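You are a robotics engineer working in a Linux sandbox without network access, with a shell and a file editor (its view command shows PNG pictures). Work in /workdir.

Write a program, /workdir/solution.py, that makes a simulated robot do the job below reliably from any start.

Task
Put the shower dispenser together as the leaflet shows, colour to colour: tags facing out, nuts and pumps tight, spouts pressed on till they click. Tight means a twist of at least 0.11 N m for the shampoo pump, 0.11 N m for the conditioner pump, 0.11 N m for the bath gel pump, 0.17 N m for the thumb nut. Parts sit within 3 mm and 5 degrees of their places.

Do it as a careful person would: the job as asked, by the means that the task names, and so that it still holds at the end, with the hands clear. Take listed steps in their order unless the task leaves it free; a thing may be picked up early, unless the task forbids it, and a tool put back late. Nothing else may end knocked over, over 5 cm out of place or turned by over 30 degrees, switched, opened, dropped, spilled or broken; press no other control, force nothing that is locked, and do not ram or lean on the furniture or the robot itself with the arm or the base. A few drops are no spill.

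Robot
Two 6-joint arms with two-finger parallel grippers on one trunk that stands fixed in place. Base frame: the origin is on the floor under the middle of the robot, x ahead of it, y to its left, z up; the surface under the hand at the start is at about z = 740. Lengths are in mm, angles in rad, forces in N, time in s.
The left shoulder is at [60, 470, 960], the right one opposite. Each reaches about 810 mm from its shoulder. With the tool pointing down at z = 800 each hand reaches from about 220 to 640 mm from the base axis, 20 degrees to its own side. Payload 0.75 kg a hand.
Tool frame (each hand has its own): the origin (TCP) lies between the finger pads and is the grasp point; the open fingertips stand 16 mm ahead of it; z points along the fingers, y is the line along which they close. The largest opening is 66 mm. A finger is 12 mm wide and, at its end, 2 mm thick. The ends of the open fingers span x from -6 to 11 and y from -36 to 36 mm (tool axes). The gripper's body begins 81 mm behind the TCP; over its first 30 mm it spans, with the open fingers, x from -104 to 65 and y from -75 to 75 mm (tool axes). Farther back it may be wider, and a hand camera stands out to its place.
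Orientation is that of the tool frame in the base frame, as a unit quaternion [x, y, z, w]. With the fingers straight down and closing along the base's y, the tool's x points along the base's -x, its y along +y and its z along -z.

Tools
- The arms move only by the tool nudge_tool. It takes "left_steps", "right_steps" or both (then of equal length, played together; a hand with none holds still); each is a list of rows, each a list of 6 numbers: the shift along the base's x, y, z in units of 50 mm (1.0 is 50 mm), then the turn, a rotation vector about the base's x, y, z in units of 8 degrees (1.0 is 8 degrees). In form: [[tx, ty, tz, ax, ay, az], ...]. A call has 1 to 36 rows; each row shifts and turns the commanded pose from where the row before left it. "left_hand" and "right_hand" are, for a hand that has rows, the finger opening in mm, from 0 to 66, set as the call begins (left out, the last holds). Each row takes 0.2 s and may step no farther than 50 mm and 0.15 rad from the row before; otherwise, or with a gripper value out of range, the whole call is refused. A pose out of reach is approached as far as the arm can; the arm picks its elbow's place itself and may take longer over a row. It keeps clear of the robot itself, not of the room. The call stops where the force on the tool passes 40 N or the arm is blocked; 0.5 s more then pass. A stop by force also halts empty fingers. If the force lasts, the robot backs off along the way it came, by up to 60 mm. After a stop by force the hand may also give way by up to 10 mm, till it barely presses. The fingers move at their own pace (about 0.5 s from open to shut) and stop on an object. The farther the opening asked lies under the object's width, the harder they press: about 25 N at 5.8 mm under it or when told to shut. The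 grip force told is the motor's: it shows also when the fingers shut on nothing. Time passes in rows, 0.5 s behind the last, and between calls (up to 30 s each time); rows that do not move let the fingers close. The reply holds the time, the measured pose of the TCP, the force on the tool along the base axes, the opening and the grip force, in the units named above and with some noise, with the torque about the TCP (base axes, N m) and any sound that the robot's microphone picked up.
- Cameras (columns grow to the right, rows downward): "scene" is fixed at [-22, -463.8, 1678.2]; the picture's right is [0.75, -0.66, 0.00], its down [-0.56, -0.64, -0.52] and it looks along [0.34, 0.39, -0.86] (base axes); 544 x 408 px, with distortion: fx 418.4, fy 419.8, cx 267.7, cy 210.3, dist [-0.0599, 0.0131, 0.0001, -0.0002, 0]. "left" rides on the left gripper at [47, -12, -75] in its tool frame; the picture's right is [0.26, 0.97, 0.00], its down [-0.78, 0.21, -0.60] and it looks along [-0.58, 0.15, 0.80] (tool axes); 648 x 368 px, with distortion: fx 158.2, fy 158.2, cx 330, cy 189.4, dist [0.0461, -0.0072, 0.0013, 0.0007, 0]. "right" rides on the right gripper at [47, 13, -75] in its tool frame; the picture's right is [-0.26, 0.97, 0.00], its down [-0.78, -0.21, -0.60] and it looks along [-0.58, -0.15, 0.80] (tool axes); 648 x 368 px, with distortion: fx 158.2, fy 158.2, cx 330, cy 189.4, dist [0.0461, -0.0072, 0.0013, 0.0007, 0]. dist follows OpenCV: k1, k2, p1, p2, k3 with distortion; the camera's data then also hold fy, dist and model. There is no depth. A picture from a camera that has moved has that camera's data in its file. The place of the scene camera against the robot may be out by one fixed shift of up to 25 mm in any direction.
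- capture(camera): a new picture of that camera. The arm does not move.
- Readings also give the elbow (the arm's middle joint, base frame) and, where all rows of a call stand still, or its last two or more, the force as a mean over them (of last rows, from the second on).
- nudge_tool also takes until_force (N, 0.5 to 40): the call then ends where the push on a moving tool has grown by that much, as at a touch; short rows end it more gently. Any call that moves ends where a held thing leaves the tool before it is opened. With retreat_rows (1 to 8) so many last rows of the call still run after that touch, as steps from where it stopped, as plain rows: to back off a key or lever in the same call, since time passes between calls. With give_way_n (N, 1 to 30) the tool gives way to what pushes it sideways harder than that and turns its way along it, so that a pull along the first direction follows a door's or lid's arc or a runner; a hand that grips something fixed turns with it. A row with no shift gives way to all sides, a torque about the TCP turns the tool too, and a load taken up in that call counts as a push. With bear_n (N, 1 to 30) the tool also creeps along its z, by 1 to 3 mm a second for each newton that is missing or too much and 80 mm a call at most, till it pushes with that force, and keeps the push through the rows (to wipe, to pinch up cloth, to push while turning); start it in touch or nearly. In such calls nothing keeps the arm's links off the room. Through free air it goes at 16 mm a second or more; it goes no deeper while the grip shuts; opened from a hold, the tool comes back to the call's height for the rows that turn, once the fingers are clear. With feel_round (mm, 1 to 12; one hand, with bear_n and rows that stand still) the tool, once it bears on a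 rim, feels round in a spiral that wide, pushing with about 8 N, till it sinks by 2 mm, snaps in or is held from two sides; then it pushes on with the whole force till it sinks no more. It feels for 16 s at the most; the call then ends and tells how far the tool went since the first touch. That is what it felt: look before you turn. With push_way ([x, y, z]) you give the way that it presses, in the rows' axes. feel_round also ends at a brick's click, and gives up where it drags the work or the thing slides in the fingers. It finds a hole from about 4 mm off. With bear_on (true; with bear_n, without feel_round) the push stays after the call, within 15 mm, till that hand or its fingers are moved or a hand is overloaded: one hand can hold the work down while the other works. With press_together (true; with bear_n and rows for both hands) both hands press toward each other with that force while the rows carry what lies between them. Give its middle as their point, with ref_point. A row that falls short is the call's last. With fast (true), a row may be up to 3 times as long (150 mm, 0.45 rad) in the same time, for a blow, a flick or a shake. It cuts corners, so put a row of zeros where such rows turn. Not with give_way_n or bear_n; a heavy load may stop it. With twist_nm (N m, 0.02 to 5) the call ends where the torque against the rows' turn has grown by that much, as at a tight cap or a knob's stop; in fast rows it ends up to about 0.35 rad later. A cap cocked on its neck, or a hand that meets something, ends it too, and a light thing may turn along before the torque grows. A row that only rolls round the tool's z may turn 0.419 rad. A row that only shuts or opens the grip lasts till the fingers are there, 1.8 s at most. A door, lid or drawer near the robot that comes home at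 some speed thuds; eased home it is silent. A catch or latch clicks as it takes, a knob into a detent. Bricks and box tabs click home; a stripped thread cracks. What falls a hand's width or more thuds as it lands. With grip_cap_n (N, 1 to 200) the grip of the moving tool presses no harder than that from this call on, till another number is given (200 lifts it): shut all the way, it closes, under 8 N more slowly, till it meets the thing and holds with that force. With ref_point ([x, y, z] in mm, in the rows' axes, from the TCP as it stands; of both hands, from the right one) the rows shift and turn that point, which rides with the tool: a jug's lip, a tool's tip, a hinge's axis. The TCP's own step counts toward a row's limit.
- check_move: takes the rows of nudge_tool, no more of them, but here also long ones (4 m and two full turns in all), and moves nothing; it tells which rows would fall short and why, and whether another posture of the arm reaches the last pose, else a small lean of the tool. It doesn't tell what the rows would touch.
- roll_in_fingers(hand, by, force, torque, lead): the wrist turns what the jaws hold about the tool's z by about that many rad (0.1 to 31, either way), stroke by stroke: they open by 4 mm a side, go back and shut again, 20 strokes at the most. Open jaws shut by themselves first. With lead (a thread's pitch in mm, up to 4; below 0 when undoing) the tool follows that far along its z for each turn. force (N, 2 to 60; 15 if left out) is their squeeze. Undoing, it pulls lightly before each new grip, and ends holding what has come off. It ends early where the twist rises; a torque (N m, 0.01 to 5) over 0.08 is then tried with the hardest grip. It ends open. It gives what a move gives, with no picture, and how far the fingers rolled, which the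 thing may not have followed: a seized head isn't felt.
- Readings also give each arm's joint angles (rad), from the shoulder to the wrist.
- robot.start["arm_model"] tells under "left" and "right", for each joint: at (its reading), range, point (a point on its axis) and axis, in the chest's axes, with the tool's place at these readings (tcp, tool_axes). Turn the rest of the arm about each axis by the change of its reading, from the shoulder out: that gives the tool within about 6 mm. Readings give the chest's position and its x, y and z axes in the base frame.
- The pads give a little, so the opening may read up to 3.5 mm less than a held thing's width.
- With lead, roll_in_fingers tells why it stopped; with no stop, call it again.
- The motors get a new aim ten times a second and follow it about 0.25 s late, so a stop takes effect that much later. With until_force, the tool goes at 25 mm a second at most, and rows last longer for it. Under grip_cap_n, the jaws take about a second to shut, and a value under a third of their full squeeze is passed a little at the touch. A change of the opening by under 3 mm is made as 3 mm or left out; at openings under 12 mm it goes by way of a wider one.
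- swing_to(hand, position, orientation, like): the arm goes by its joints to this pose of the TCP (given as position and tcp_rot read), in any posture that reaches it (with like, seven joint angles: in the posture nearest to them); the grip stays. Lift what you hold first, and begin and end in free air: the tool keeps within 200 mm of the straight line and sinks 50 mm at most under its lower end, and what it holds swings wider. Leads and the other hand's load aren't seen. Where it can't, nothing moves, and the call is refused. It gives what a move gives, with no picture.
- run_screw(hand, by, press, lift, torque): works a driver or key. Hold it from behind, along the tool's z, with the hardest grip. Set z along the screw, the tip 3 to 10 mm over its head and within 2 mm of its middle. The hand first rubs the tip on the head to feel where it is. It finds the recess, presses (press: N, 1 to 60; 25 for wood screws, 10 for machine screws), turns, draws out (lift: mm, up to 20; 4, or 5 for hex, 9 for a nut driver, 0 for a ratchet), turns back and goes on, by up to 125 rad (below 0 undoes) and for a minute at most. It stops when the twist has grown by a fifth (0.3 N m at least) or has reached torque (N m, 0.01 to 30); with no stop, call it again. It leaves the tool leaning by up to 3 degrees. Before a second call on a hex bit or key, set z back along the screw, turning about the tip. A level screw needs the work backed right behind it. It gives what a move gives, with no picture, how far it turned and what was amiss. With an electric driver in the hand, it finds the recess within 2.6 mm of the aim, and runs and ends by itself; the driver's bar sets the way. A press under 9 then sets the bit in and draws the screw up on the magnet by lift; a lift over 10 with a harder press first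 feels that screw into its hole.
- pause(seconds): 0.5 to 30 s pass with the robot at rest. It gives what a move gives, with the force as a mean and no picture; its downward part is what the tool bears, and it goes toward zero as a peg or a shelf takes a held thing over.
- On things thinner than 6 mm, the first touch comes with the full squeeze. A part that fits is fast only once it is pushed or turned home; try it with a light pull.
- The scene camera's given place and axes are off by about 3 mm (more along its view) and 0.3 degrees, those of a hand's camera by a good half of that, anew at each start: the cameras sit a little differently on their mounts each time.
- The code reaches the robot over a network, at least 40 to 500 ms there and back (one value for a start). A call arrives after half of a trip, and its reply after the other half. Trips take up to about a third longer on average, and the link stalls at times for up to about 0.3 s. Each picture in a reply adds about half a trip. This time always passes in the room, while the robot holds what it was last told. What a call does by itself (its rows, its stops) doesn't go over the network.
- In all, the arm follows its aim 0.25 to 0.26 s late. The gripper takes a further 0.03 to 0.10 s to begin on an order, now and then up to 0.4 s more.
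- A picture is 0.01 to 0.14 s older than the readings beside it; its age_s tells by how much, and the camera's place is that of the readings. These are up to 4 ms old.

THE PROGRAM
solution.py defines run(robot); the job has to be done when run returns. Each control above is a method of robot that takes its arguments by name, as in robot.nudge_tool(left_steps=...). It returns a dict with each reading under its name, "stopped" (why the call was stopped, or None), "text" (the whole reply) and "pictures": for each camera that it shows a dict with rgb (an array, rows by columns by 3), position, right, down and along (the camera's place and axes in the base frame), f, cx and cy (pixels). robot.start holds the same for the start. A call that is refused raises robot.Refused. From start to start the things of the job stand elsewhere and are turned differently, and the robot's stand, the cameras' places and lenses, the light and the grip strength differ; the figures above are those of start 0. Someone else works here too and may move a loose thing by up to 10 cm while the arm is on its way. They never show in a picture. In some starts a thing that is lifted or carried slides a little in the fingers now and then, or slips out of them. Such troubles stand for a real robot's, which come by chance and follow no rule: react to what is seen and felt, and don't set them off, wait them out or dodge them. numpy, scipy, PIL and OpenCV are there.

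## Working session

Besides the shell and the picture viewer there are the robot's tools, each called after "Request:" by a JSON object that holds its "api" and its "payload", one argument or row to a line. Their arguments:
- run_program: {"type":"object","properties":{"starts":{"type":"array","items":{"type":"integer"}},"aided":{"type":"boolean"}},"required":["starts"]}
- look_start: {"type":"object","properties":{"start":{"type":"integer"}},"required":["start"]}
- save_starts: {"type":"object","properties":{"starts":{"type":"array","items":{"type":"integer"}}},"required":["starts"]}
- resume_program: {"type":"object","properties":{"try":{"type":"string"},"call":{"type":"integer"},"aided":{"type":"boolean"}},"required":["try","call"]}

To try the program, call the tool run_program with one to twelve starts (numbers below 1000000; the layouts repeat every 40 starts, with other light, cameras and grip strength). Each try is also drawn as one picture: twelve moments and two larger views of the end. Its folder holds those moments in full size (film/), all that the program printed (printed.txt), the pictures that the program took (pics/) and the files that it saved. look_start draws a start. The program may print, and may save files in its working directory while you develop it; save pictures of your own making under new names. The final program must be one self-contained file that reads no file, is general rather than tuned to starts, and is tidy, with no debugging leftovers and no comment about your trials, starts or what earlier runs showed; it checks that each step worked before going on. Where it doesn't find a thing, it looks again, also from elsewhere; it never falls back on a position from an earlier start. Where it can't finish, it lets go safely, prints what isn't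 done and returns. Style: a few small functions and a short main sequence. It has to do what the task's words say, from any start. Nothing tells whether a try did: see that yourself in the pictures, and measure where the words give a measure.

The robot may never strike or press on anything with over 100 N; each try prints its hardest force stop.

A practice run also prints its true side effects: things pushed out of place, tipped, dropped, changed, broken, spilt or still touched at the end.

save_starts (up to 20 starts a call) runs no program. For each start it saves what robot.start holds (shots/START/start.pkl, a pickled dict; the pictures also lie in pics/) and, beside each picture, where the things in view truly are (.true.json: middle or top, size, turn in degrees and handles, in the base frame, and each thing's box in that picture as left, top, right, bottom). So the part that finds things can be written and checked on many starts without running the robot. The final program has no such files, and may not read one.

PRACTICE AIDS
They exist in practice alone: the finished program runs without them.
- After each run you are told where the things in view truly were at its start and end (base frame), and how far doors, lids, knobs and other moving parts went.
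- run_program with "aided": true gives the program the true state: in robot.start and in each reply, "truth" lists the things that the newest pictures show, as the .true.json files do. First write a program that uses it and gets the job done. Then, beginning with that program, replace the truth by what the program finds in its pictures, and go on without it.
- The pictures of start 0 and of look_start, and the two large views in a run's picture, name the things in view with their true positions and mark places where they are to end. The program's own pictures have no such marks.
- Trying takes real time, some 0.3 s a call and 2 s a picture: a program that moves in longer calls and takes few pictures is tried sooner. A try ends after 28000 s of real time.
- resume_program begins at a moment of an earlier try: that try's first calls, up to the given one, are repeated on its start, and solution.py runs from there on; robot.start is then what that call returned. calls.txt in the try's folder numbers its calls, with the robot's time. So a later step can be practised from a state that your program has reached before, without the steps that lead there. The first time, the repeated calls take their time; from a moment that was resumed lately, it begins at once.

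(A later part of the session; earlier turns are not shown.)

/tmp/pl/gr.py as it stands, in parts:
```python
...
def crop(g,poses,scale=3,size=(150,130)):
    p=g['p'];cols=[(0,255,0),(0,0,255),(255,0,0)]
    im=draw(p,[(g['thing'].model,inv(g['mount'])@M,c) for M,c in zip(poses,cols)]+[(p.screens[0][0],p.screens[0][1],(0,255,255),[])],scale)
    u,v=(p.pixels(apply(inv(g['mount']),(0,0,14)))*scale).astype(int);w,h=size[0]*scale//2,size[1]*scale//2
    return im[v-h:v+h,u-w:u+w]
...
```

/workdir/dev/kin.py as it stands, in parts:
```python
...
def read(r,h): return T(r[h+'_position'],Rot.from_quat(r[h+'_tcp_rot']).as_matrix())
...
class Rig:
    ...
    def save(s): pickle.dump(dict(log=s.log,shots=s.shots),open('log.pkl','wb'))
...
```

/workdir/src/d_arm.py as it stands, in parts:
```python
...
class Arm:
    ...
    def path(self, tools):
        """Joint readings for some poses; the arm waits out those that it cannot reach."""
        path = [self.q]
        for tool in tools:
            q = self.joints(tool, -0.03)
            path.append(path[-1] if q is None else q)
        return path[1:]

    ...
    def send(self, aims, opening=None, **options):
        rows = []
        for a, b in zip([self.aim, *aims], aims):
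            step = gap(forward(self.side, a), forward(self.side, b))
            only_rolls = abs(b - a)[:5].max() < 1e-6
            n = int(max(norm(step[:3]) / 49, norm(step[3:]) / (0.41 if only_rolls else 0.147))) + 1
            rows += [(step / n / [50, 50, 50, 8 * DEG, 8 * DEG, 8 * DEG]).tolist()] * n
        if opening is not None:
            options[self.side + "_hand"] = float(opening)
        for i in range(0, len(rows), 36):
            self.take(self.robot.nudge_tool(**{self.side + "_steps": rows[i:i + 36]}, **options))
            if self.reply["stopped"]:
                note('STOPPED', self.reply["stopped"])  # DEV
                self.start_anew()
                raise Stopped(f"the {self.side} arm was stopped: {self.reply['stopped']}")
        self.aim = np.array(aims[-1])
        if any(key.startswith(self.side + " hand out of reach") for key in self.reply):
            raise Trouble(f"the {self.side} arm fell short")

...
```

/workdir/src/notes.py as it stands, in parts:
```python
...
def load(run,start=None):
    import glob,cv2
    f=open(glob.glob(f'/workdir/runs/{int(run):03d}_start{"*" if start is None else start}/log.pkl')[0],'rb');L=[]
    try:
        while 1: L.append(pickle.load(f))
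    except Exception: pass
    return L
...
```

View /tmp/m337.png

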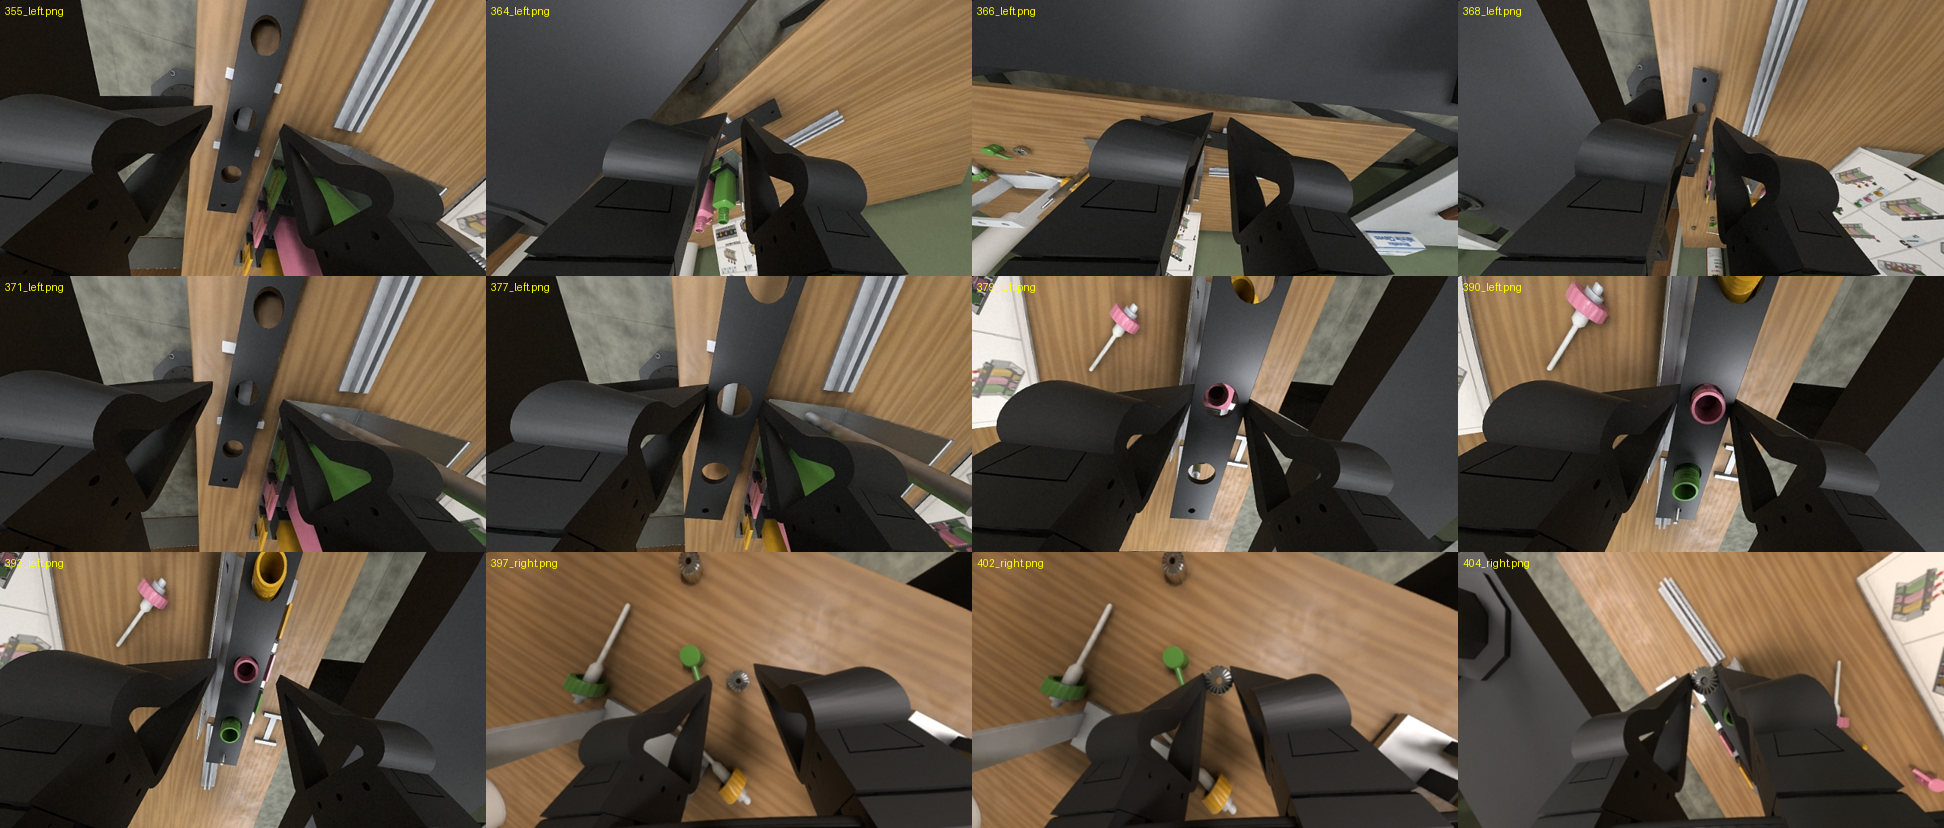

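View /workdir/runs/060_start337/film.png

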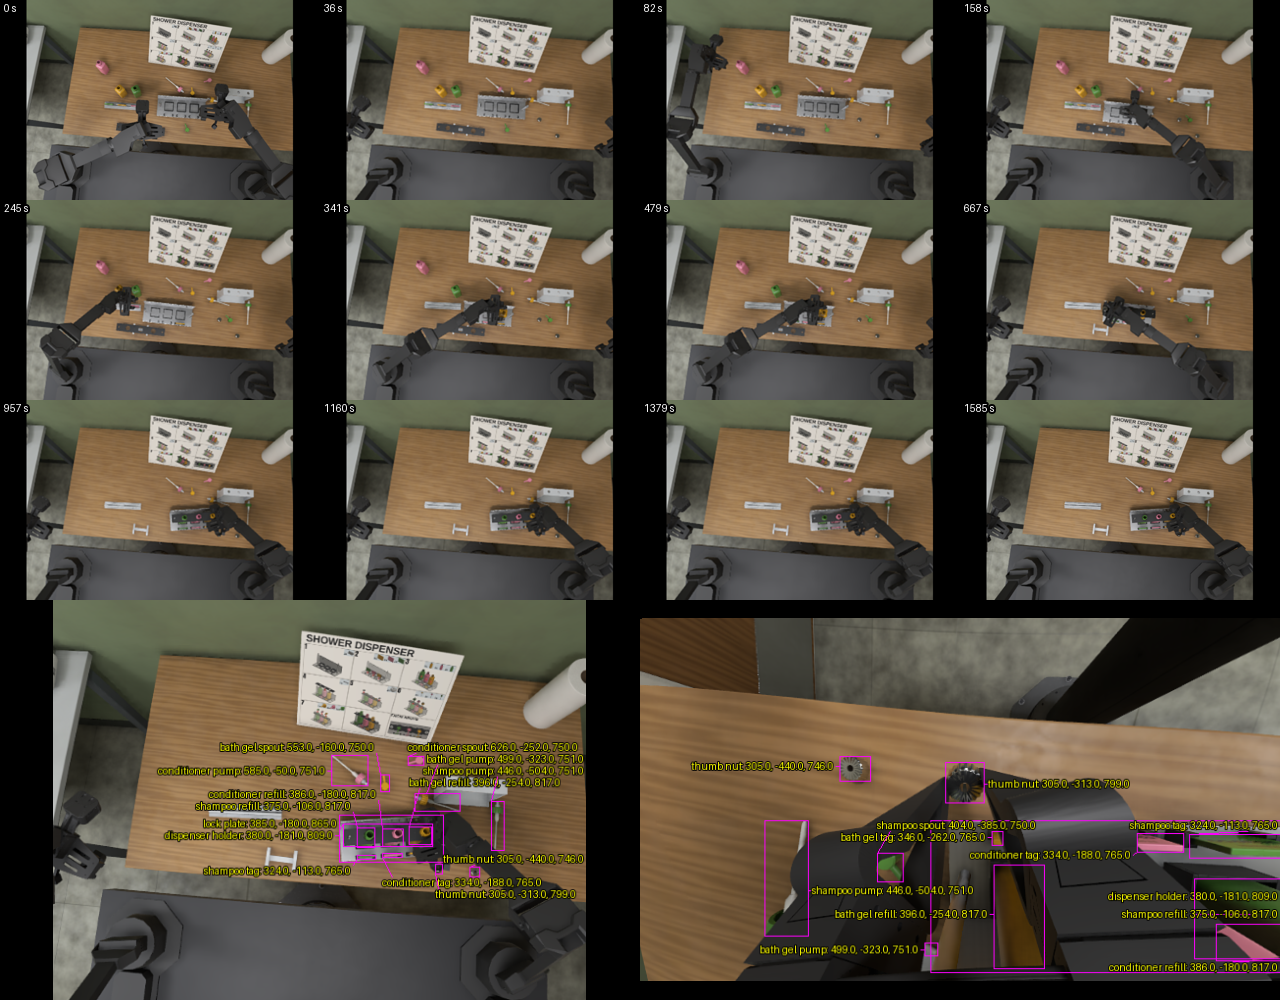

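View /tmp/m358.png

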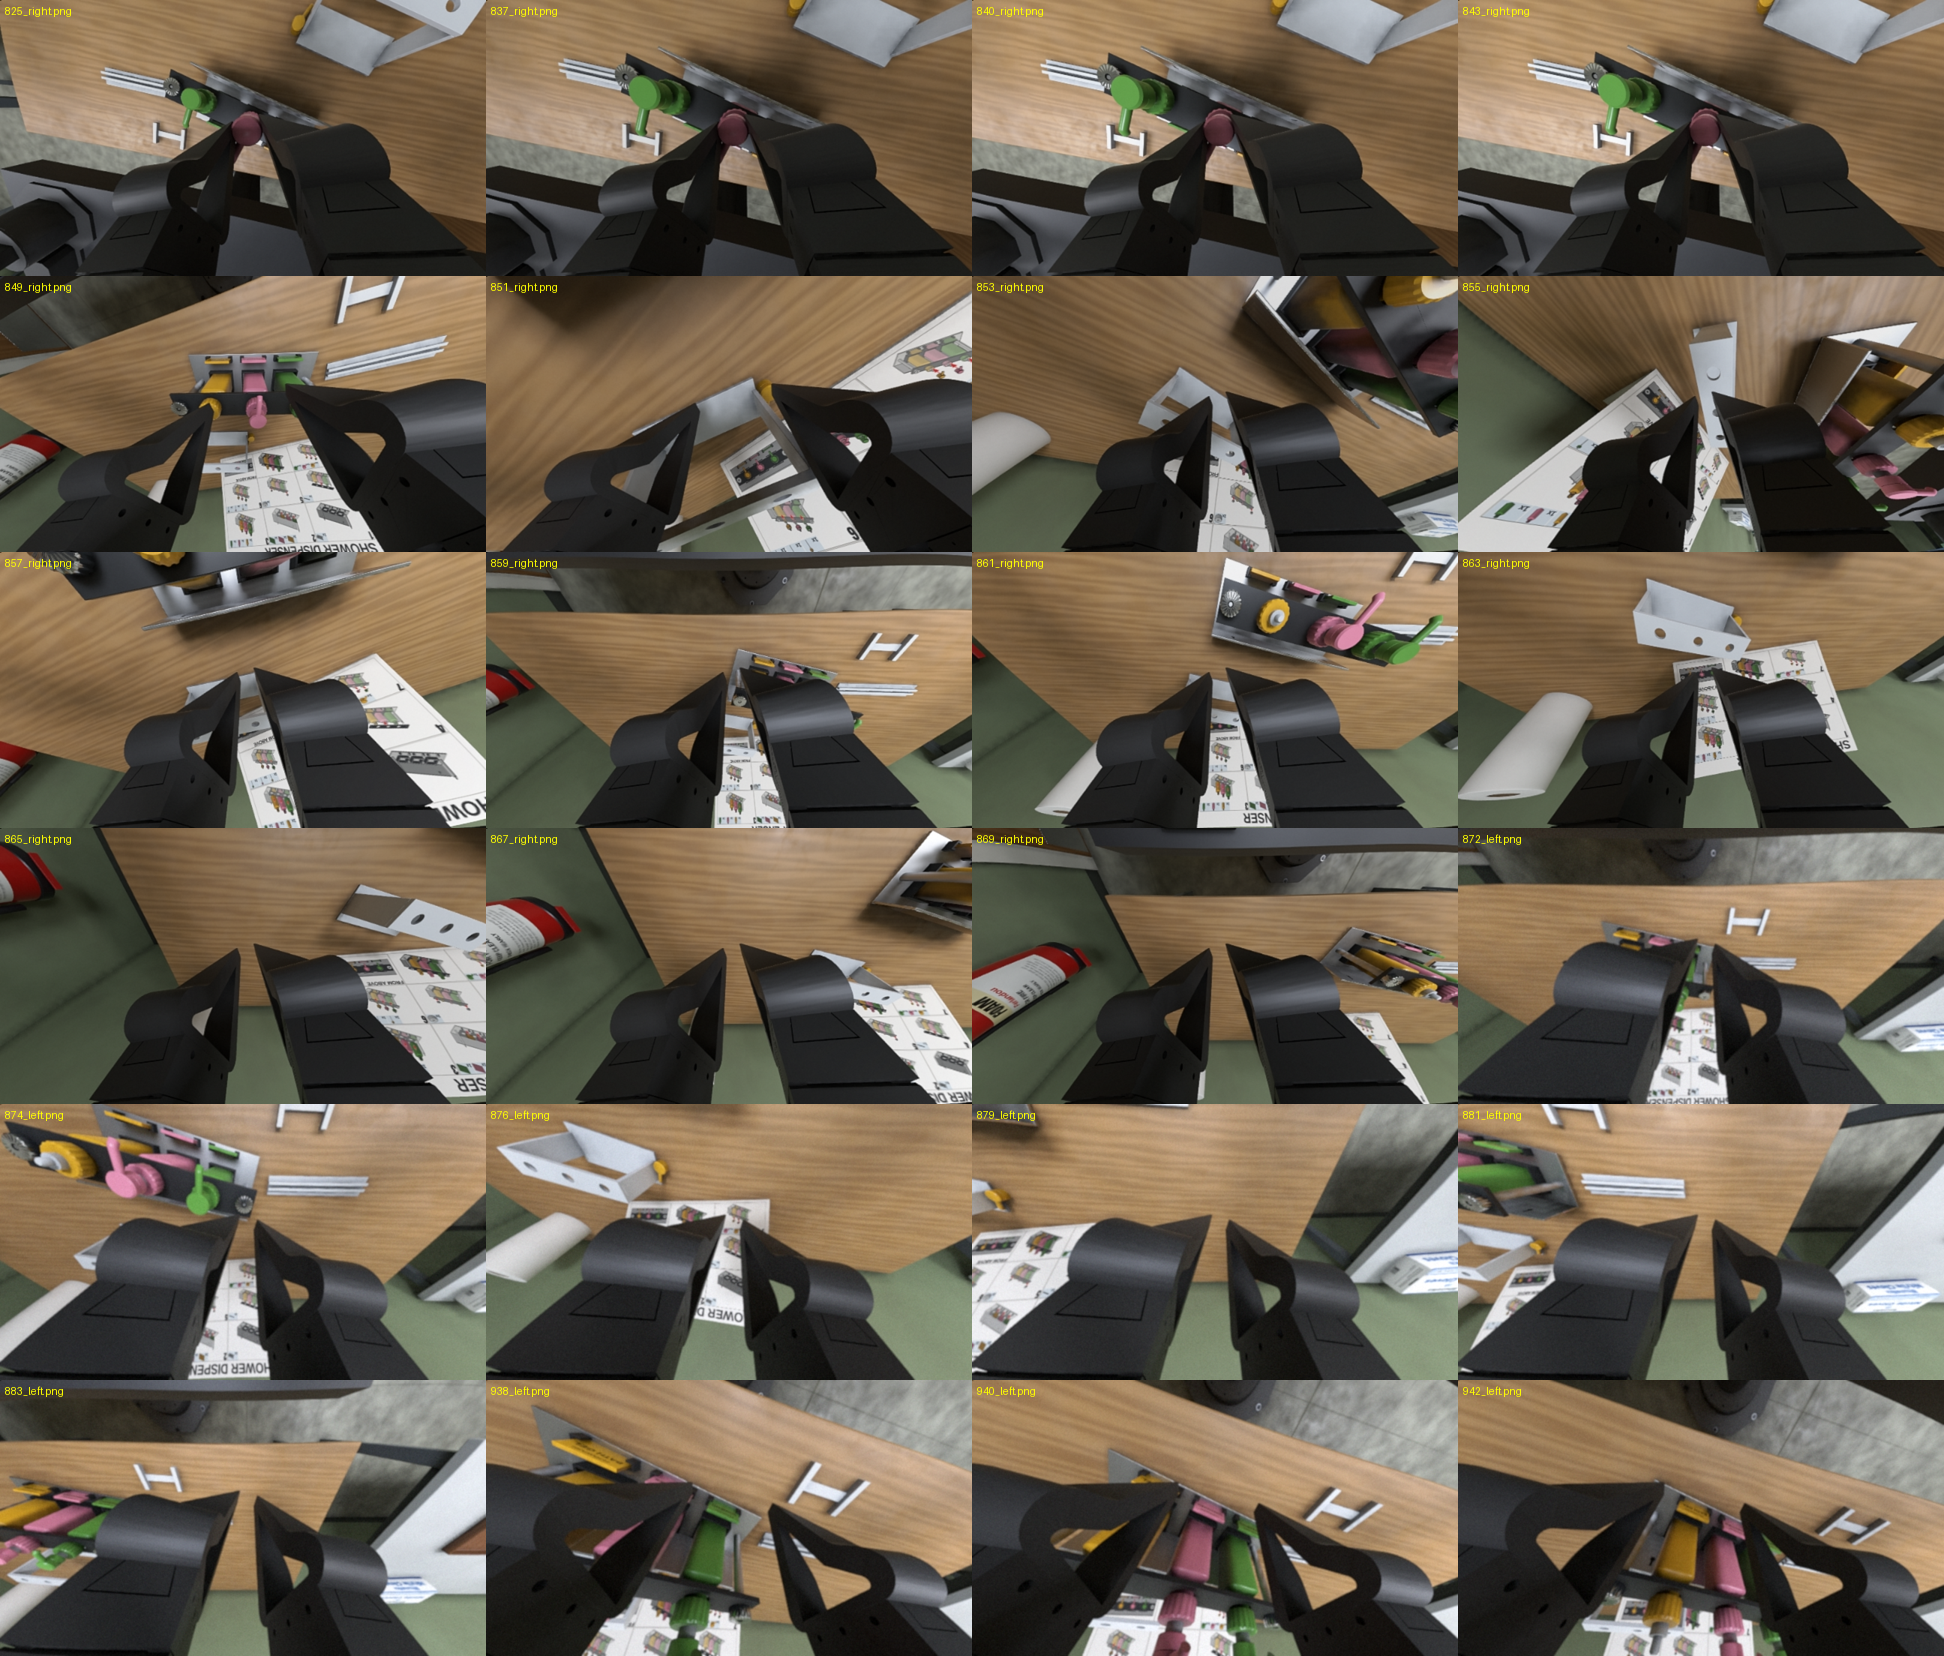

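View /workdir/runs/060_start358/film.png

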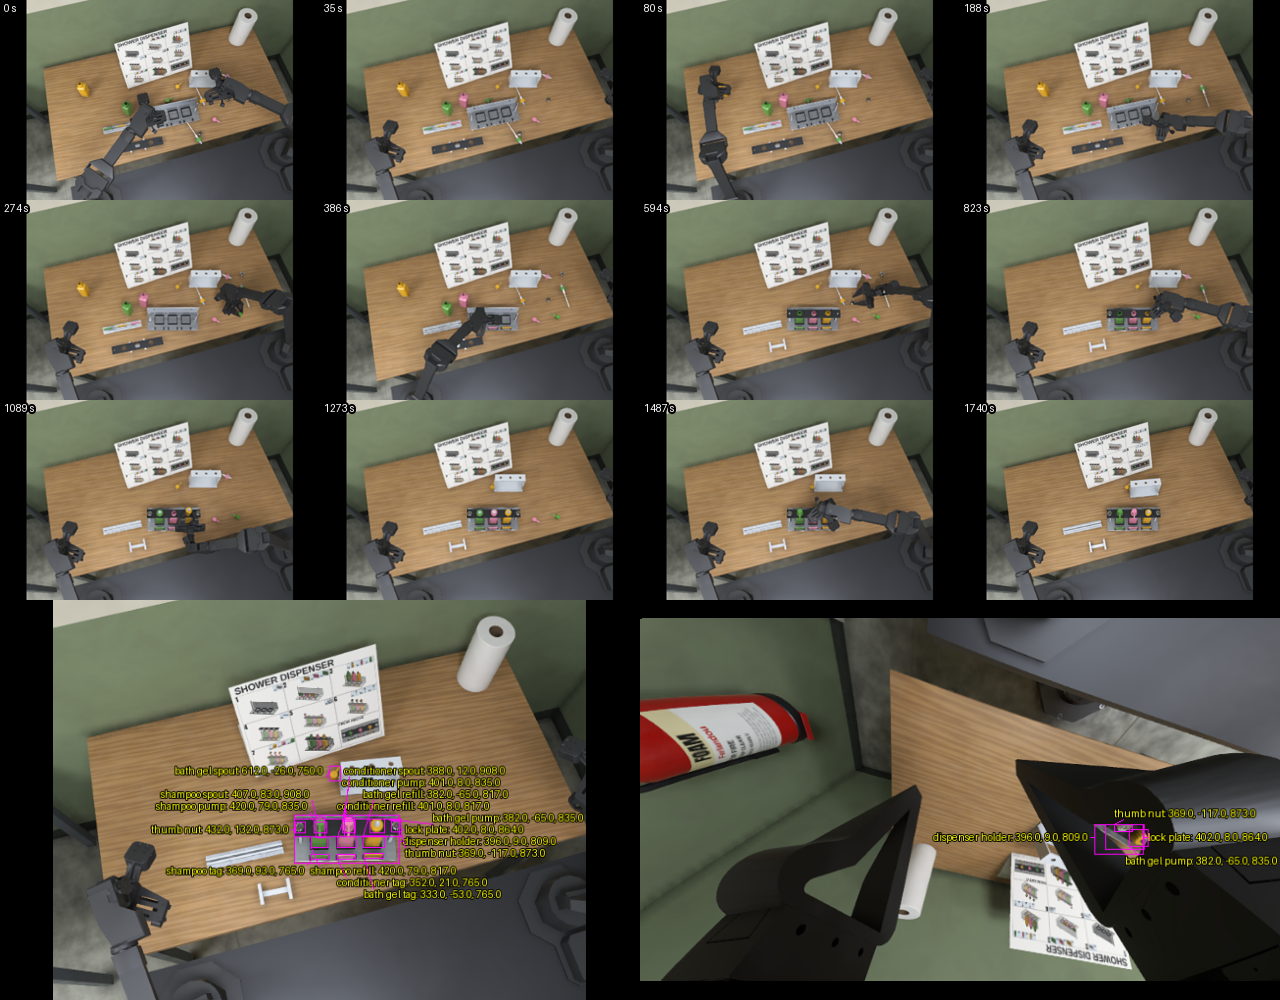

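```bash
cd /workdir; cat > /tmp/mm.py <<'E'
from PIL import Image, ImageDraw
import glob,os,sys
s,a,b=map(int,sys.argv[1:4])
fs=[f for f in sorted(glob.glob(f'/workdir/runs/060_start{s}/pics/*.png'),key=lambda f:int(os.path.basename(f).split('_')[0])) if a<=int(os.path.basename(f).split('_')[0])<=b][:28]
W=Image.new('RGB',(486*4,276*((len(fs)+3)//4)))
for i,f in enumerate(fs):
    im=Image.open(f).convert('RGB').crop((81,10,567,286)); ImageDraw.Draw(im).text((5,5),os.path.basename(f),fill='yellow'); W.paste(im,(486*(i%4),276*(i//4)))
W.save(f'/tmp/m{s}.png')
E
python3 /tmp/mm.py 358 640 740; python3 /tmp/mm.py 340 925 1030; c(){ sed -n $2p runs/060_start$1/calls.txt | sed 's/nudge_tool/n/; s/capture/C/; s/ s / /' | tr '\n' ';'; echo; }; c 358 590,650; c 340 895,955; ls runs/060_start339/pics | grep png | sed 's/.png//; s/_left/L/; s/_right/R/' | tail -130 | tr '\n' ' '; cd src; python3 - <<'E'
import notes,glob
seen=0
for f in sorted(glob.glob('/workdir/runs/0[45]*/notes.txt'))[::-1]:
    t=open(f).read()
    if 'fell short' in t and seen<3:
        d=f.split('/')[-2];L=notes.load(int(d[:3]),d.split('start')[1]);seen+=1
        for l in L:
            k=[k for k in l['r'] if 'out of reach' in k]
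            if k: print(d,l['n'],k,l['r'][k[0]],l['r']['stopped']);break
        T=t.split('\n');i=[j for j,x in enumerate(T) if 'fell short' in x][0];print('\n'.join(x[:150] for x in T[i-3:i+6]))
E
sed -n 241,270p d_arm.py
```

```text
590 1134.2 n;591 1135.2 n;592 1139.0 n;593 1140.2 n;594 1141.3 n;595 1145.1 n;596 1146.1 n;597 1149.9 n;598 1151.1 n;599 1154.1 n;600 1155.3 n;601 1155.4 C;602 1157.6 n;603 1158.8 n;604 1160.4 n;605 1161.6 n;606 1163.2 n;607 1167.8 n;608 1167.8 C;609 1185.5 n;610 1186.5 n;611 1187.6 n;612 1188.8 n;613 1190.0 n;614 1191.4 n;615 1192.8 n;616 1194.0 n;617 1195.2 n;618 1196.6 n;619 1198.0 n;620 1199.1 n;621 1200.1 n;622 1201.1 n;623 1202.5 n;624 1207.0 n;625 1207.1 C;626 1208.2 n;627 1209.6 n;628 1210.5 n;629 1211.5 n;630 1212.7 n;631 1214.5 n;632 1214.6 C;633 1222.4 n;634 1222.5 C;635 1224.8 n;636 1225.8 n;637 1227.2 n;638 1228.4 n;639 1229.6 n;640 1230.8 n;641 1231.9 n;642 1233.1 n;643 1234.3 n;644 1234.4 C;645 1236.4 n;646 1237.4 n;647 1238.4 n;648 1239.3 n;649 1240.3 n;650 1241.9 n;
895 1849.9 n;896 1851.0 n;897 1852.2 n;898 1853.3 n;899 1854.5 n;900 1856.0 n;901 1857.7 n;902 1858.0 C;903 1866.6 n;904 1868.6 n;905 1868.8 C;906 1875.3 n;907 1876.5 n;908 1877.6 n;909 1878.8 n;910 1880.0 n;911 1881.3 n;912 1882.7 n;913 1884.0 n;914 1885.4 n;915 1885.6 C;916 1887.3 n;917 1888.5 n;918 1888.7 C;919 1890.4 n;920 1891.5 n;921 1891.8 C;922 1893.5 n;923 1894.6 n;924 1894.8 C;925 1896.8 n;926 1897.9 n;927 1899.0 n;928 1900.8 n;929 1906.8 n;930 1907.0 C;931 1914.6 n;932 1914.8 C;933 1916.2 n;934 1917.5 n;935 1918.6 n;936 1920.4 n;937 1922.1 n;938 1922.3 C;939 1930.2 n;940 1930.4 C;941 1933.2 n;942 1934.3 n;943 1935.5 n;944 1936.6 n;945 1937.8 n;946 1939.1 n;947 1940.6 n;948 1947.8 n;949 1949.2 n;950 1950.6 n;951 1950.8 C;952 1952.4 n;953 1953.6 n;954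 1955.2 n;955 1959.7 n;
400L 407L 409L 424L 428L 447L 460L 474L 478R 487R 489R 505R 511L 525L 539L 557L 571L 585L 587L 602L 608L 611L 613L 615L 618R 620R 622R 624R 626R 628R 631L 633L 635L 637L 639L 641L 644L 655L 662L 674L 683L 685L 687L 689L 691L 694L 696L 698L 700L 702L 704L 708L 710L 712L 715R 717R 719R 721R 723R 725R 729L 731L 733L 735L 737L 739L 741L 743L 745L 747L 749L 751L 753L 755L 757L 760L 762L 764L 766L 769R 771R 773R 775R 777R 779R 782L 784L 786L 788L 790L 792L 794L 799L 808L 815L 817L 819L 821L 823L 825L 827L 829L 832L 834L 836L 838L 840L 842L 844L 847R 858R 861L 863L 865L 868L 870L 872L 874L 876L 878L 880L 882L 884L 886L 889R 894L 896L 898L 900L 902L     def rake(self, tool, size, rock):
        """Bear down and zigzag across a pose, away from the shoulder: that way the joints leave the hand free to drop."""
        (out, aside), phases = self.outward(), np.r_[0, 0, np.linspace(0, 7 * np.pi, 29)]
        path = self.path([moved(tool, [*size * ((a / 10 - 1) * out + np.sin(a) * aside), 0, 0, rock * np.sin(a * 4 / 7)]) for a in phases])
        self.follow(path, 0.3 * (out + np.outer(np.cos(phases), aside)) - 3 * UP)

    def hold(self, thing, in_hand=None):
        """Note what the fingers hold now; its weight changes the slack."""
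        self.held, self.in_hand, self.held_width, self.tries = thing, in_hand, self.opening, 0
        if thing is None:
            self.slack = self.bare_slack
        else:
            self.bare_slack = self.slack.copy()
            self.slack_cov[1:5, 0, 0] += 0.004 ** 2 * isinstance(thing, (Refill, Plate))

    def relax(self, opening=None):
        """Stop pushing any way."""
        self.heading = np.zeros(6)
        self.send([self.aim_for(self.q)] * 2, opening)

    def jaws(self, opening):
        """Open or shut the fingers, and wait till they are there."""
        if opening:
            self.relax(opening)
        else:
            self.send([self.aim] * 2, 0)
        for _ in range(3):
            if self.grip < 12 if opening == 0 else abs(self.opening - opening) > 3:
                self.send([self.aim])
```

View /tmp/m358.png

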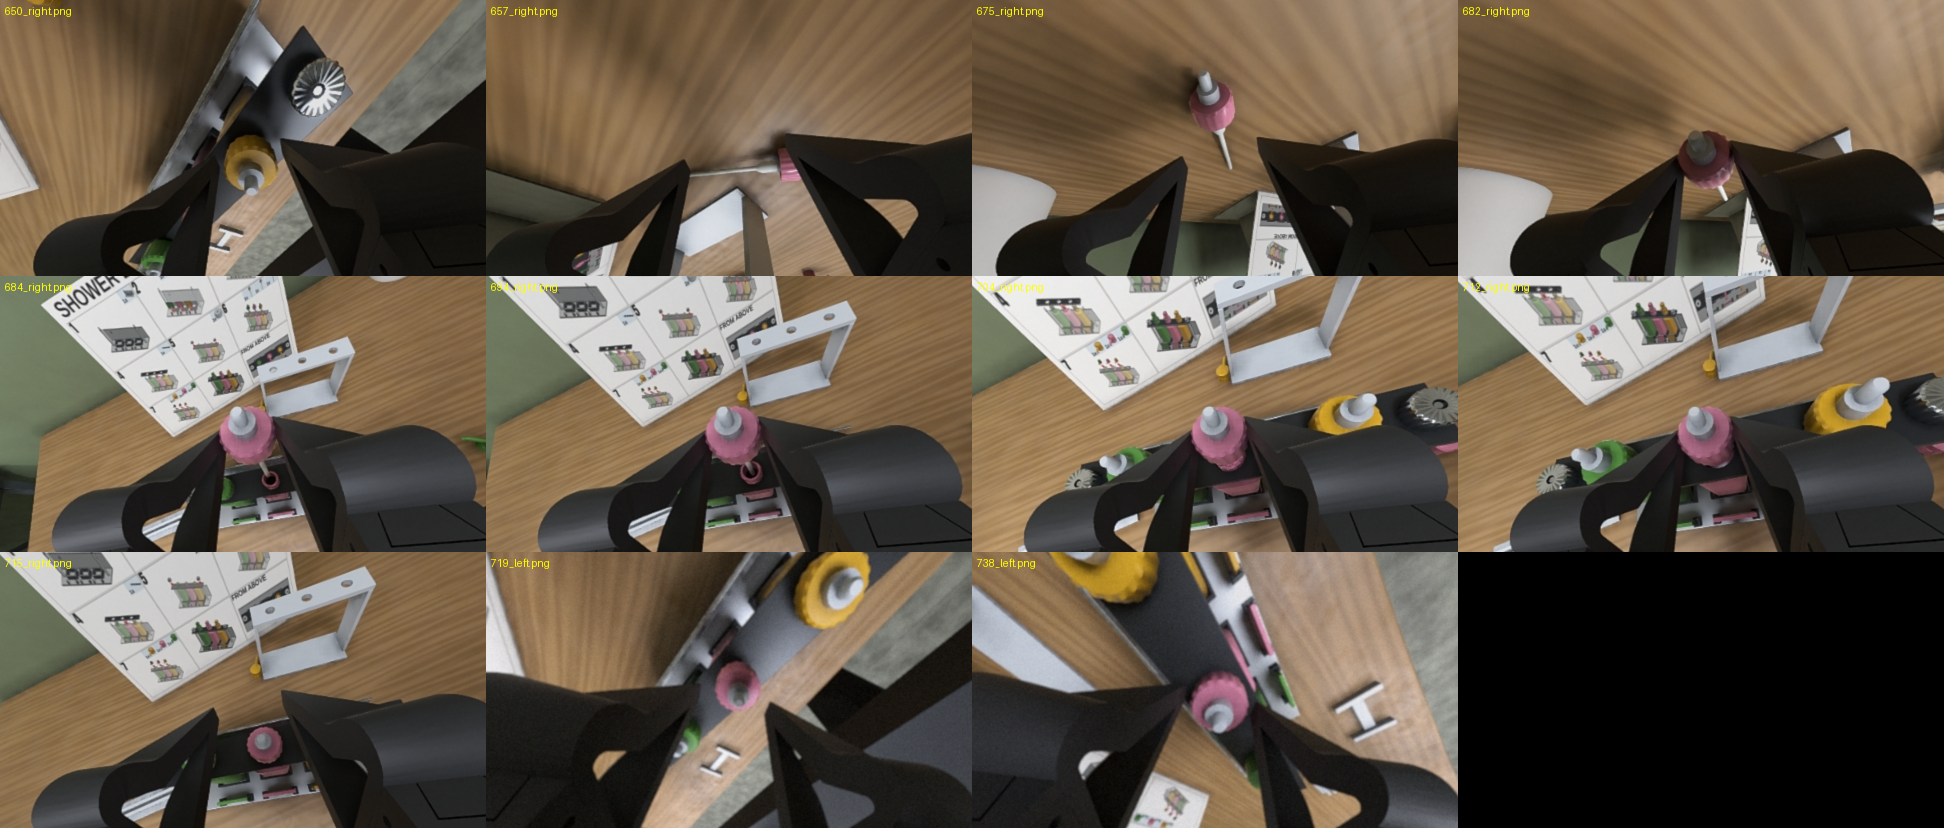

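View /tmp/m340.png

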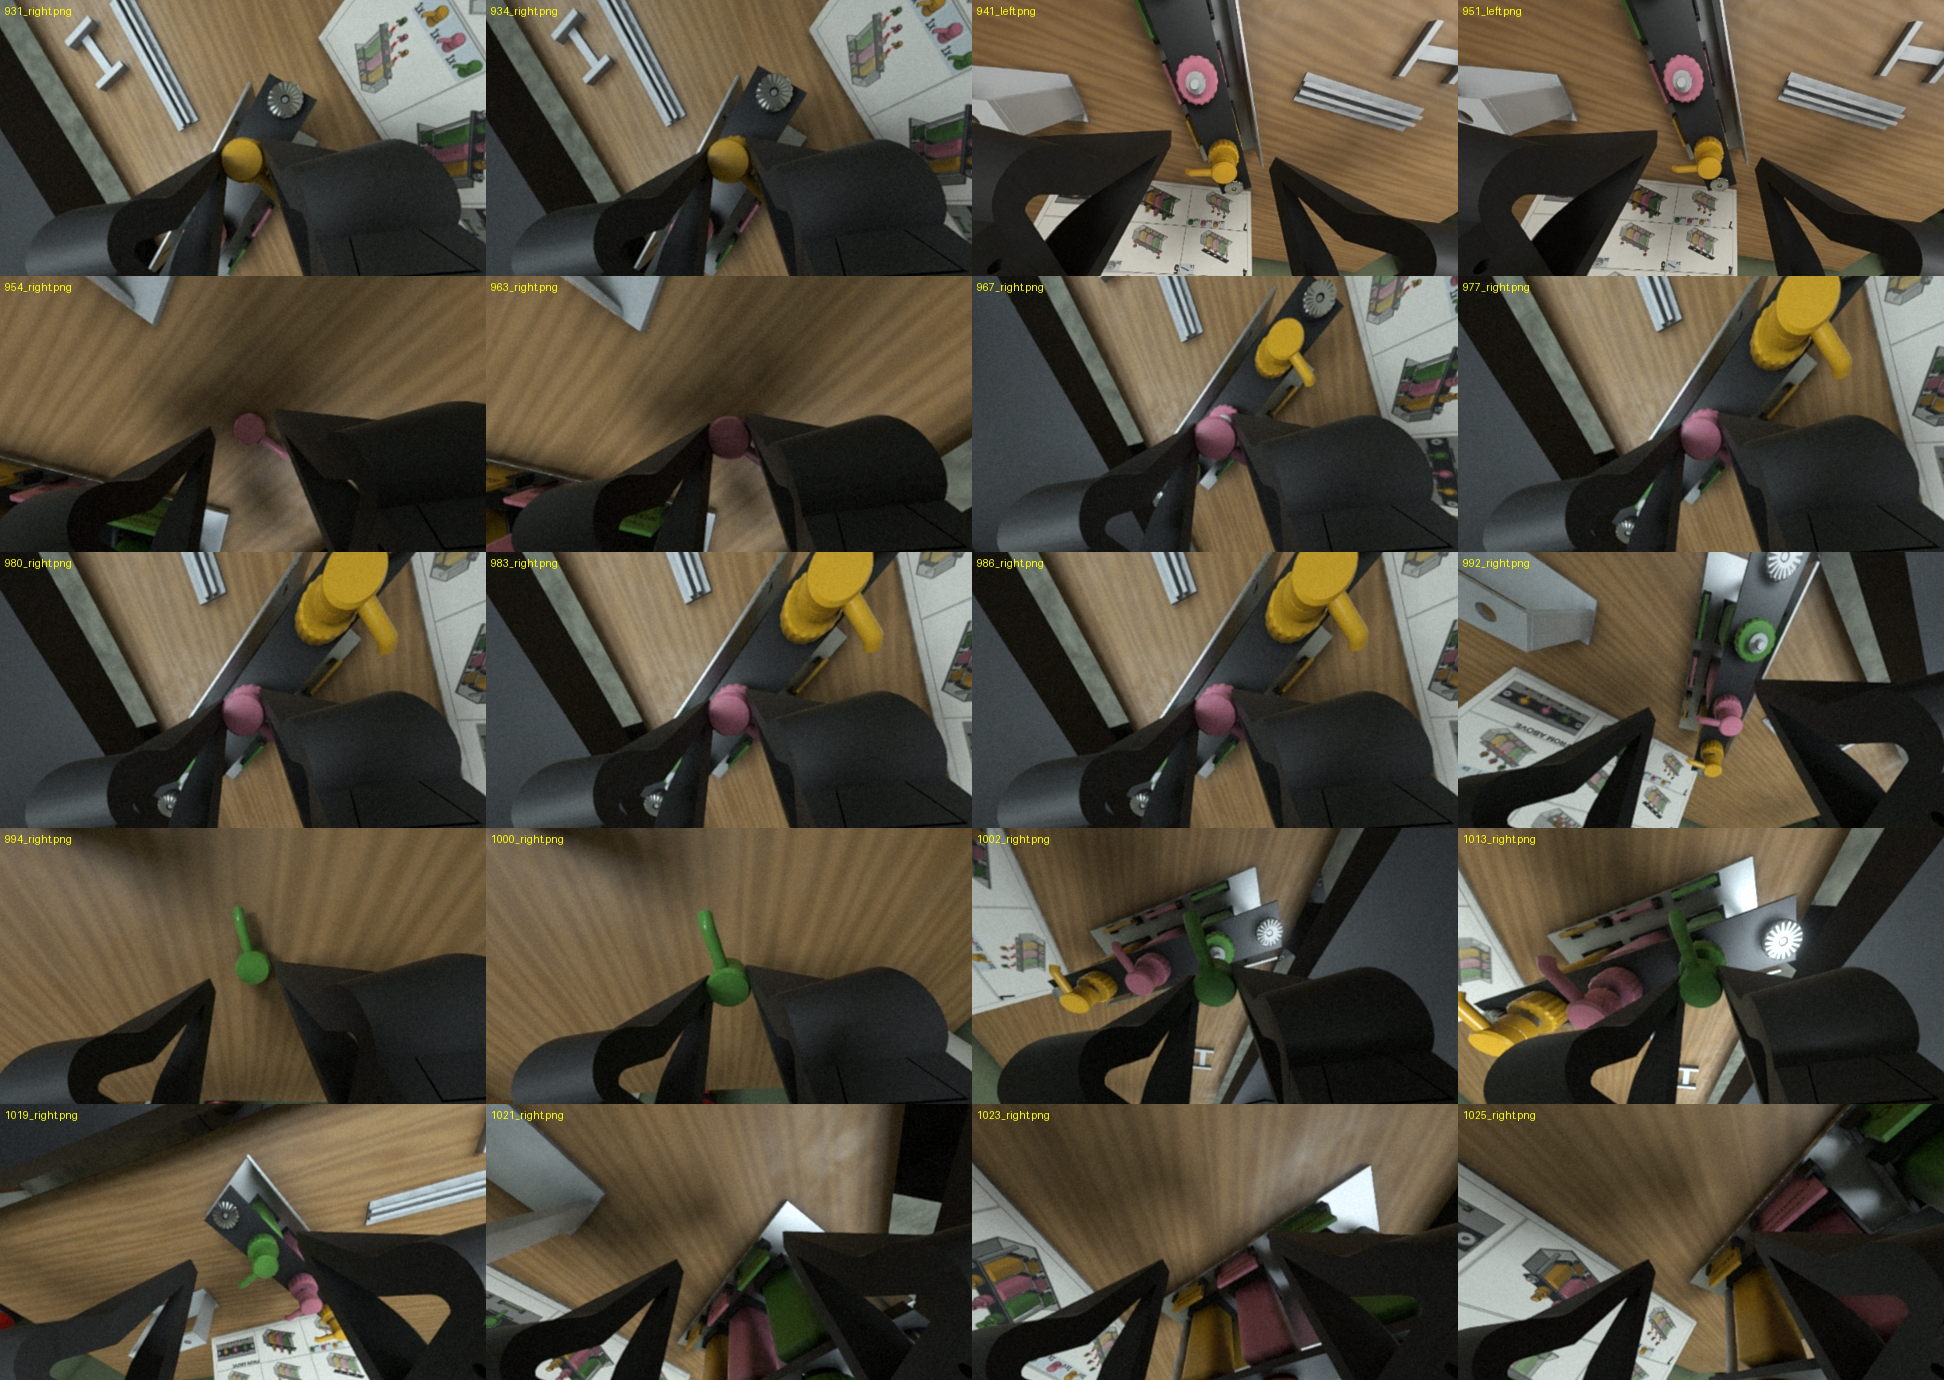

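```bash
cd /workdir; python3 /tmp/mm.py 339 470 690; cd src; grep -n "def slides" -A22 e_plan.py; grep -n "def stand_shifts" -A16 e_plan.py; F=$(timeout 25 grep -l -a "hand out of reach" $(ls -d ../runs/0[345]*/log.pkl | tac) | head -4); echo $F; python3 - $F <<'E'
import notes,sys
for f in sys.argv[1:]:
    d=f.split('/')[-2];L=notes.load(int(d[:3]),d.split('start')[1]);c=0
    for l in L:
        k=[k for k in l['r'] if 'out of reach' in k]
        if k and c<2: c+=1;print(d,l['n'],k,l['r'][k[0]],l['r']['stopped'],[x for x in l['r']['text'].split('\n') if 'reach' in x])
E
```

```text
375:def slides(room, arms, stand, goals):
376-    """For those of some poses to which a hand can slide the pump stand: (hold, poses on the way)."""
377-    holds = list(islice(takes(room, all_holds(arms, stand), stand, stand.pose), 30))
378-    for way in ([stand.pose, *line(stand.pose, goal, 12)] for goal in goals):
379-        yield from islice(((hold, way) for hold in holds if can_drag(room, stand, hold, way)), 1)
380-
381-
382-def stand_shifts(room, arms, stand, part):
383-    """Ways to slide the pump stand aside, so that a part is easier to take: (cost, hold, poses on the way)."""
384-    others = [(thing, pose) for thing, pose in room.poses if thing not in (stand, part)]
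385-    around, found = Room([*others, (part, part.pose)]), []
386-    goals = [moved(stand.first_pose, [*apply(turn(2, angle * DEG), (length, 0, 0)), 0, 0, yaw * DEG])
387-             for (length, yaw), angle in product(((35, 0), (35, 18), (35, -18), (75, 0), (120, 0)), range(0, 360, 30))]
388-    for hold, way in slides(room, arms, stand, goals):
389-        touches = [(around.distance(load_points(stand, pose)) < 4).sum() for pose in way]
390-        cost = max(touches) - touches[0] + norm(gap(stand.first_pose, way[-1]) * [1, 1, 0, 0, 0, 100]) / 20
391-        found.append((take_cost(arms, [*others, (stand, way[-1])], part) + cost, hold, way))
392-    return sorted(found, key=itemgetter(0))
382:def stand_shifts(room, arms, stand, part):
383-    """Ways to slide the pump stand aside, so that a part is easier to take: (cost, hold, poses on the way)."""
384-    others = [(thing, pose) for thing, pose in room.poses if thing not in (stand, part)]
385-    around, found = Room([*others, (part, part.pose)]), []
386-    goals = [moved(stand.first_pose, [*apply(turn(2, angle * DEG), (length, 0, 0)), 0, 0, yaw * DEG])
387-             for (length, yaw), angle in product(((35, 0), (35, 18), (35, -18), (75, 0), (120, 0)), range(0, 360, 30))]
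388-    for hold, way in slides(room, arms, stand, goals):
389-        touches = [(around.distance(load_points(stand, pose)) < 4).sum() for pose in way]
390-        cost = max(touches) - touches[0] + norm(gap(stand.first_pose, way[-1]) * [1, 1, 0, 0, 0, 100]) / 20
391-        found.append((take_cost(arms, [*others, (stand, way[-1])], part) + cost, hold, way))
392-    return sorted(found, key=itemgetter(0))
../runs/045_start103/log.pkl
045_start103 90 ['right hand out of reach, approached as far as the arm can'] row 10 (row 10: the arm would meet the robot's body; short by 3.0 mm and 0.052 rad) None ["right hand out of reach, approached as far as the arm can: row 10 (row 10: the arm would meet the robot's body; short by 3.0 mm and 0.052 rad)"]
045_start103 91 ['right hand out of reach, approached as far as the arm can'] row 1 (row 1: the arm would meet the robot's body; short by 4.0 mm and 0.087 rad) None ["right hand out of reach, approached as far as the arm can: row 1 (row 1: the arm would meet the robot's body; short by 4.0 mm and 0.087 rad)"]
```

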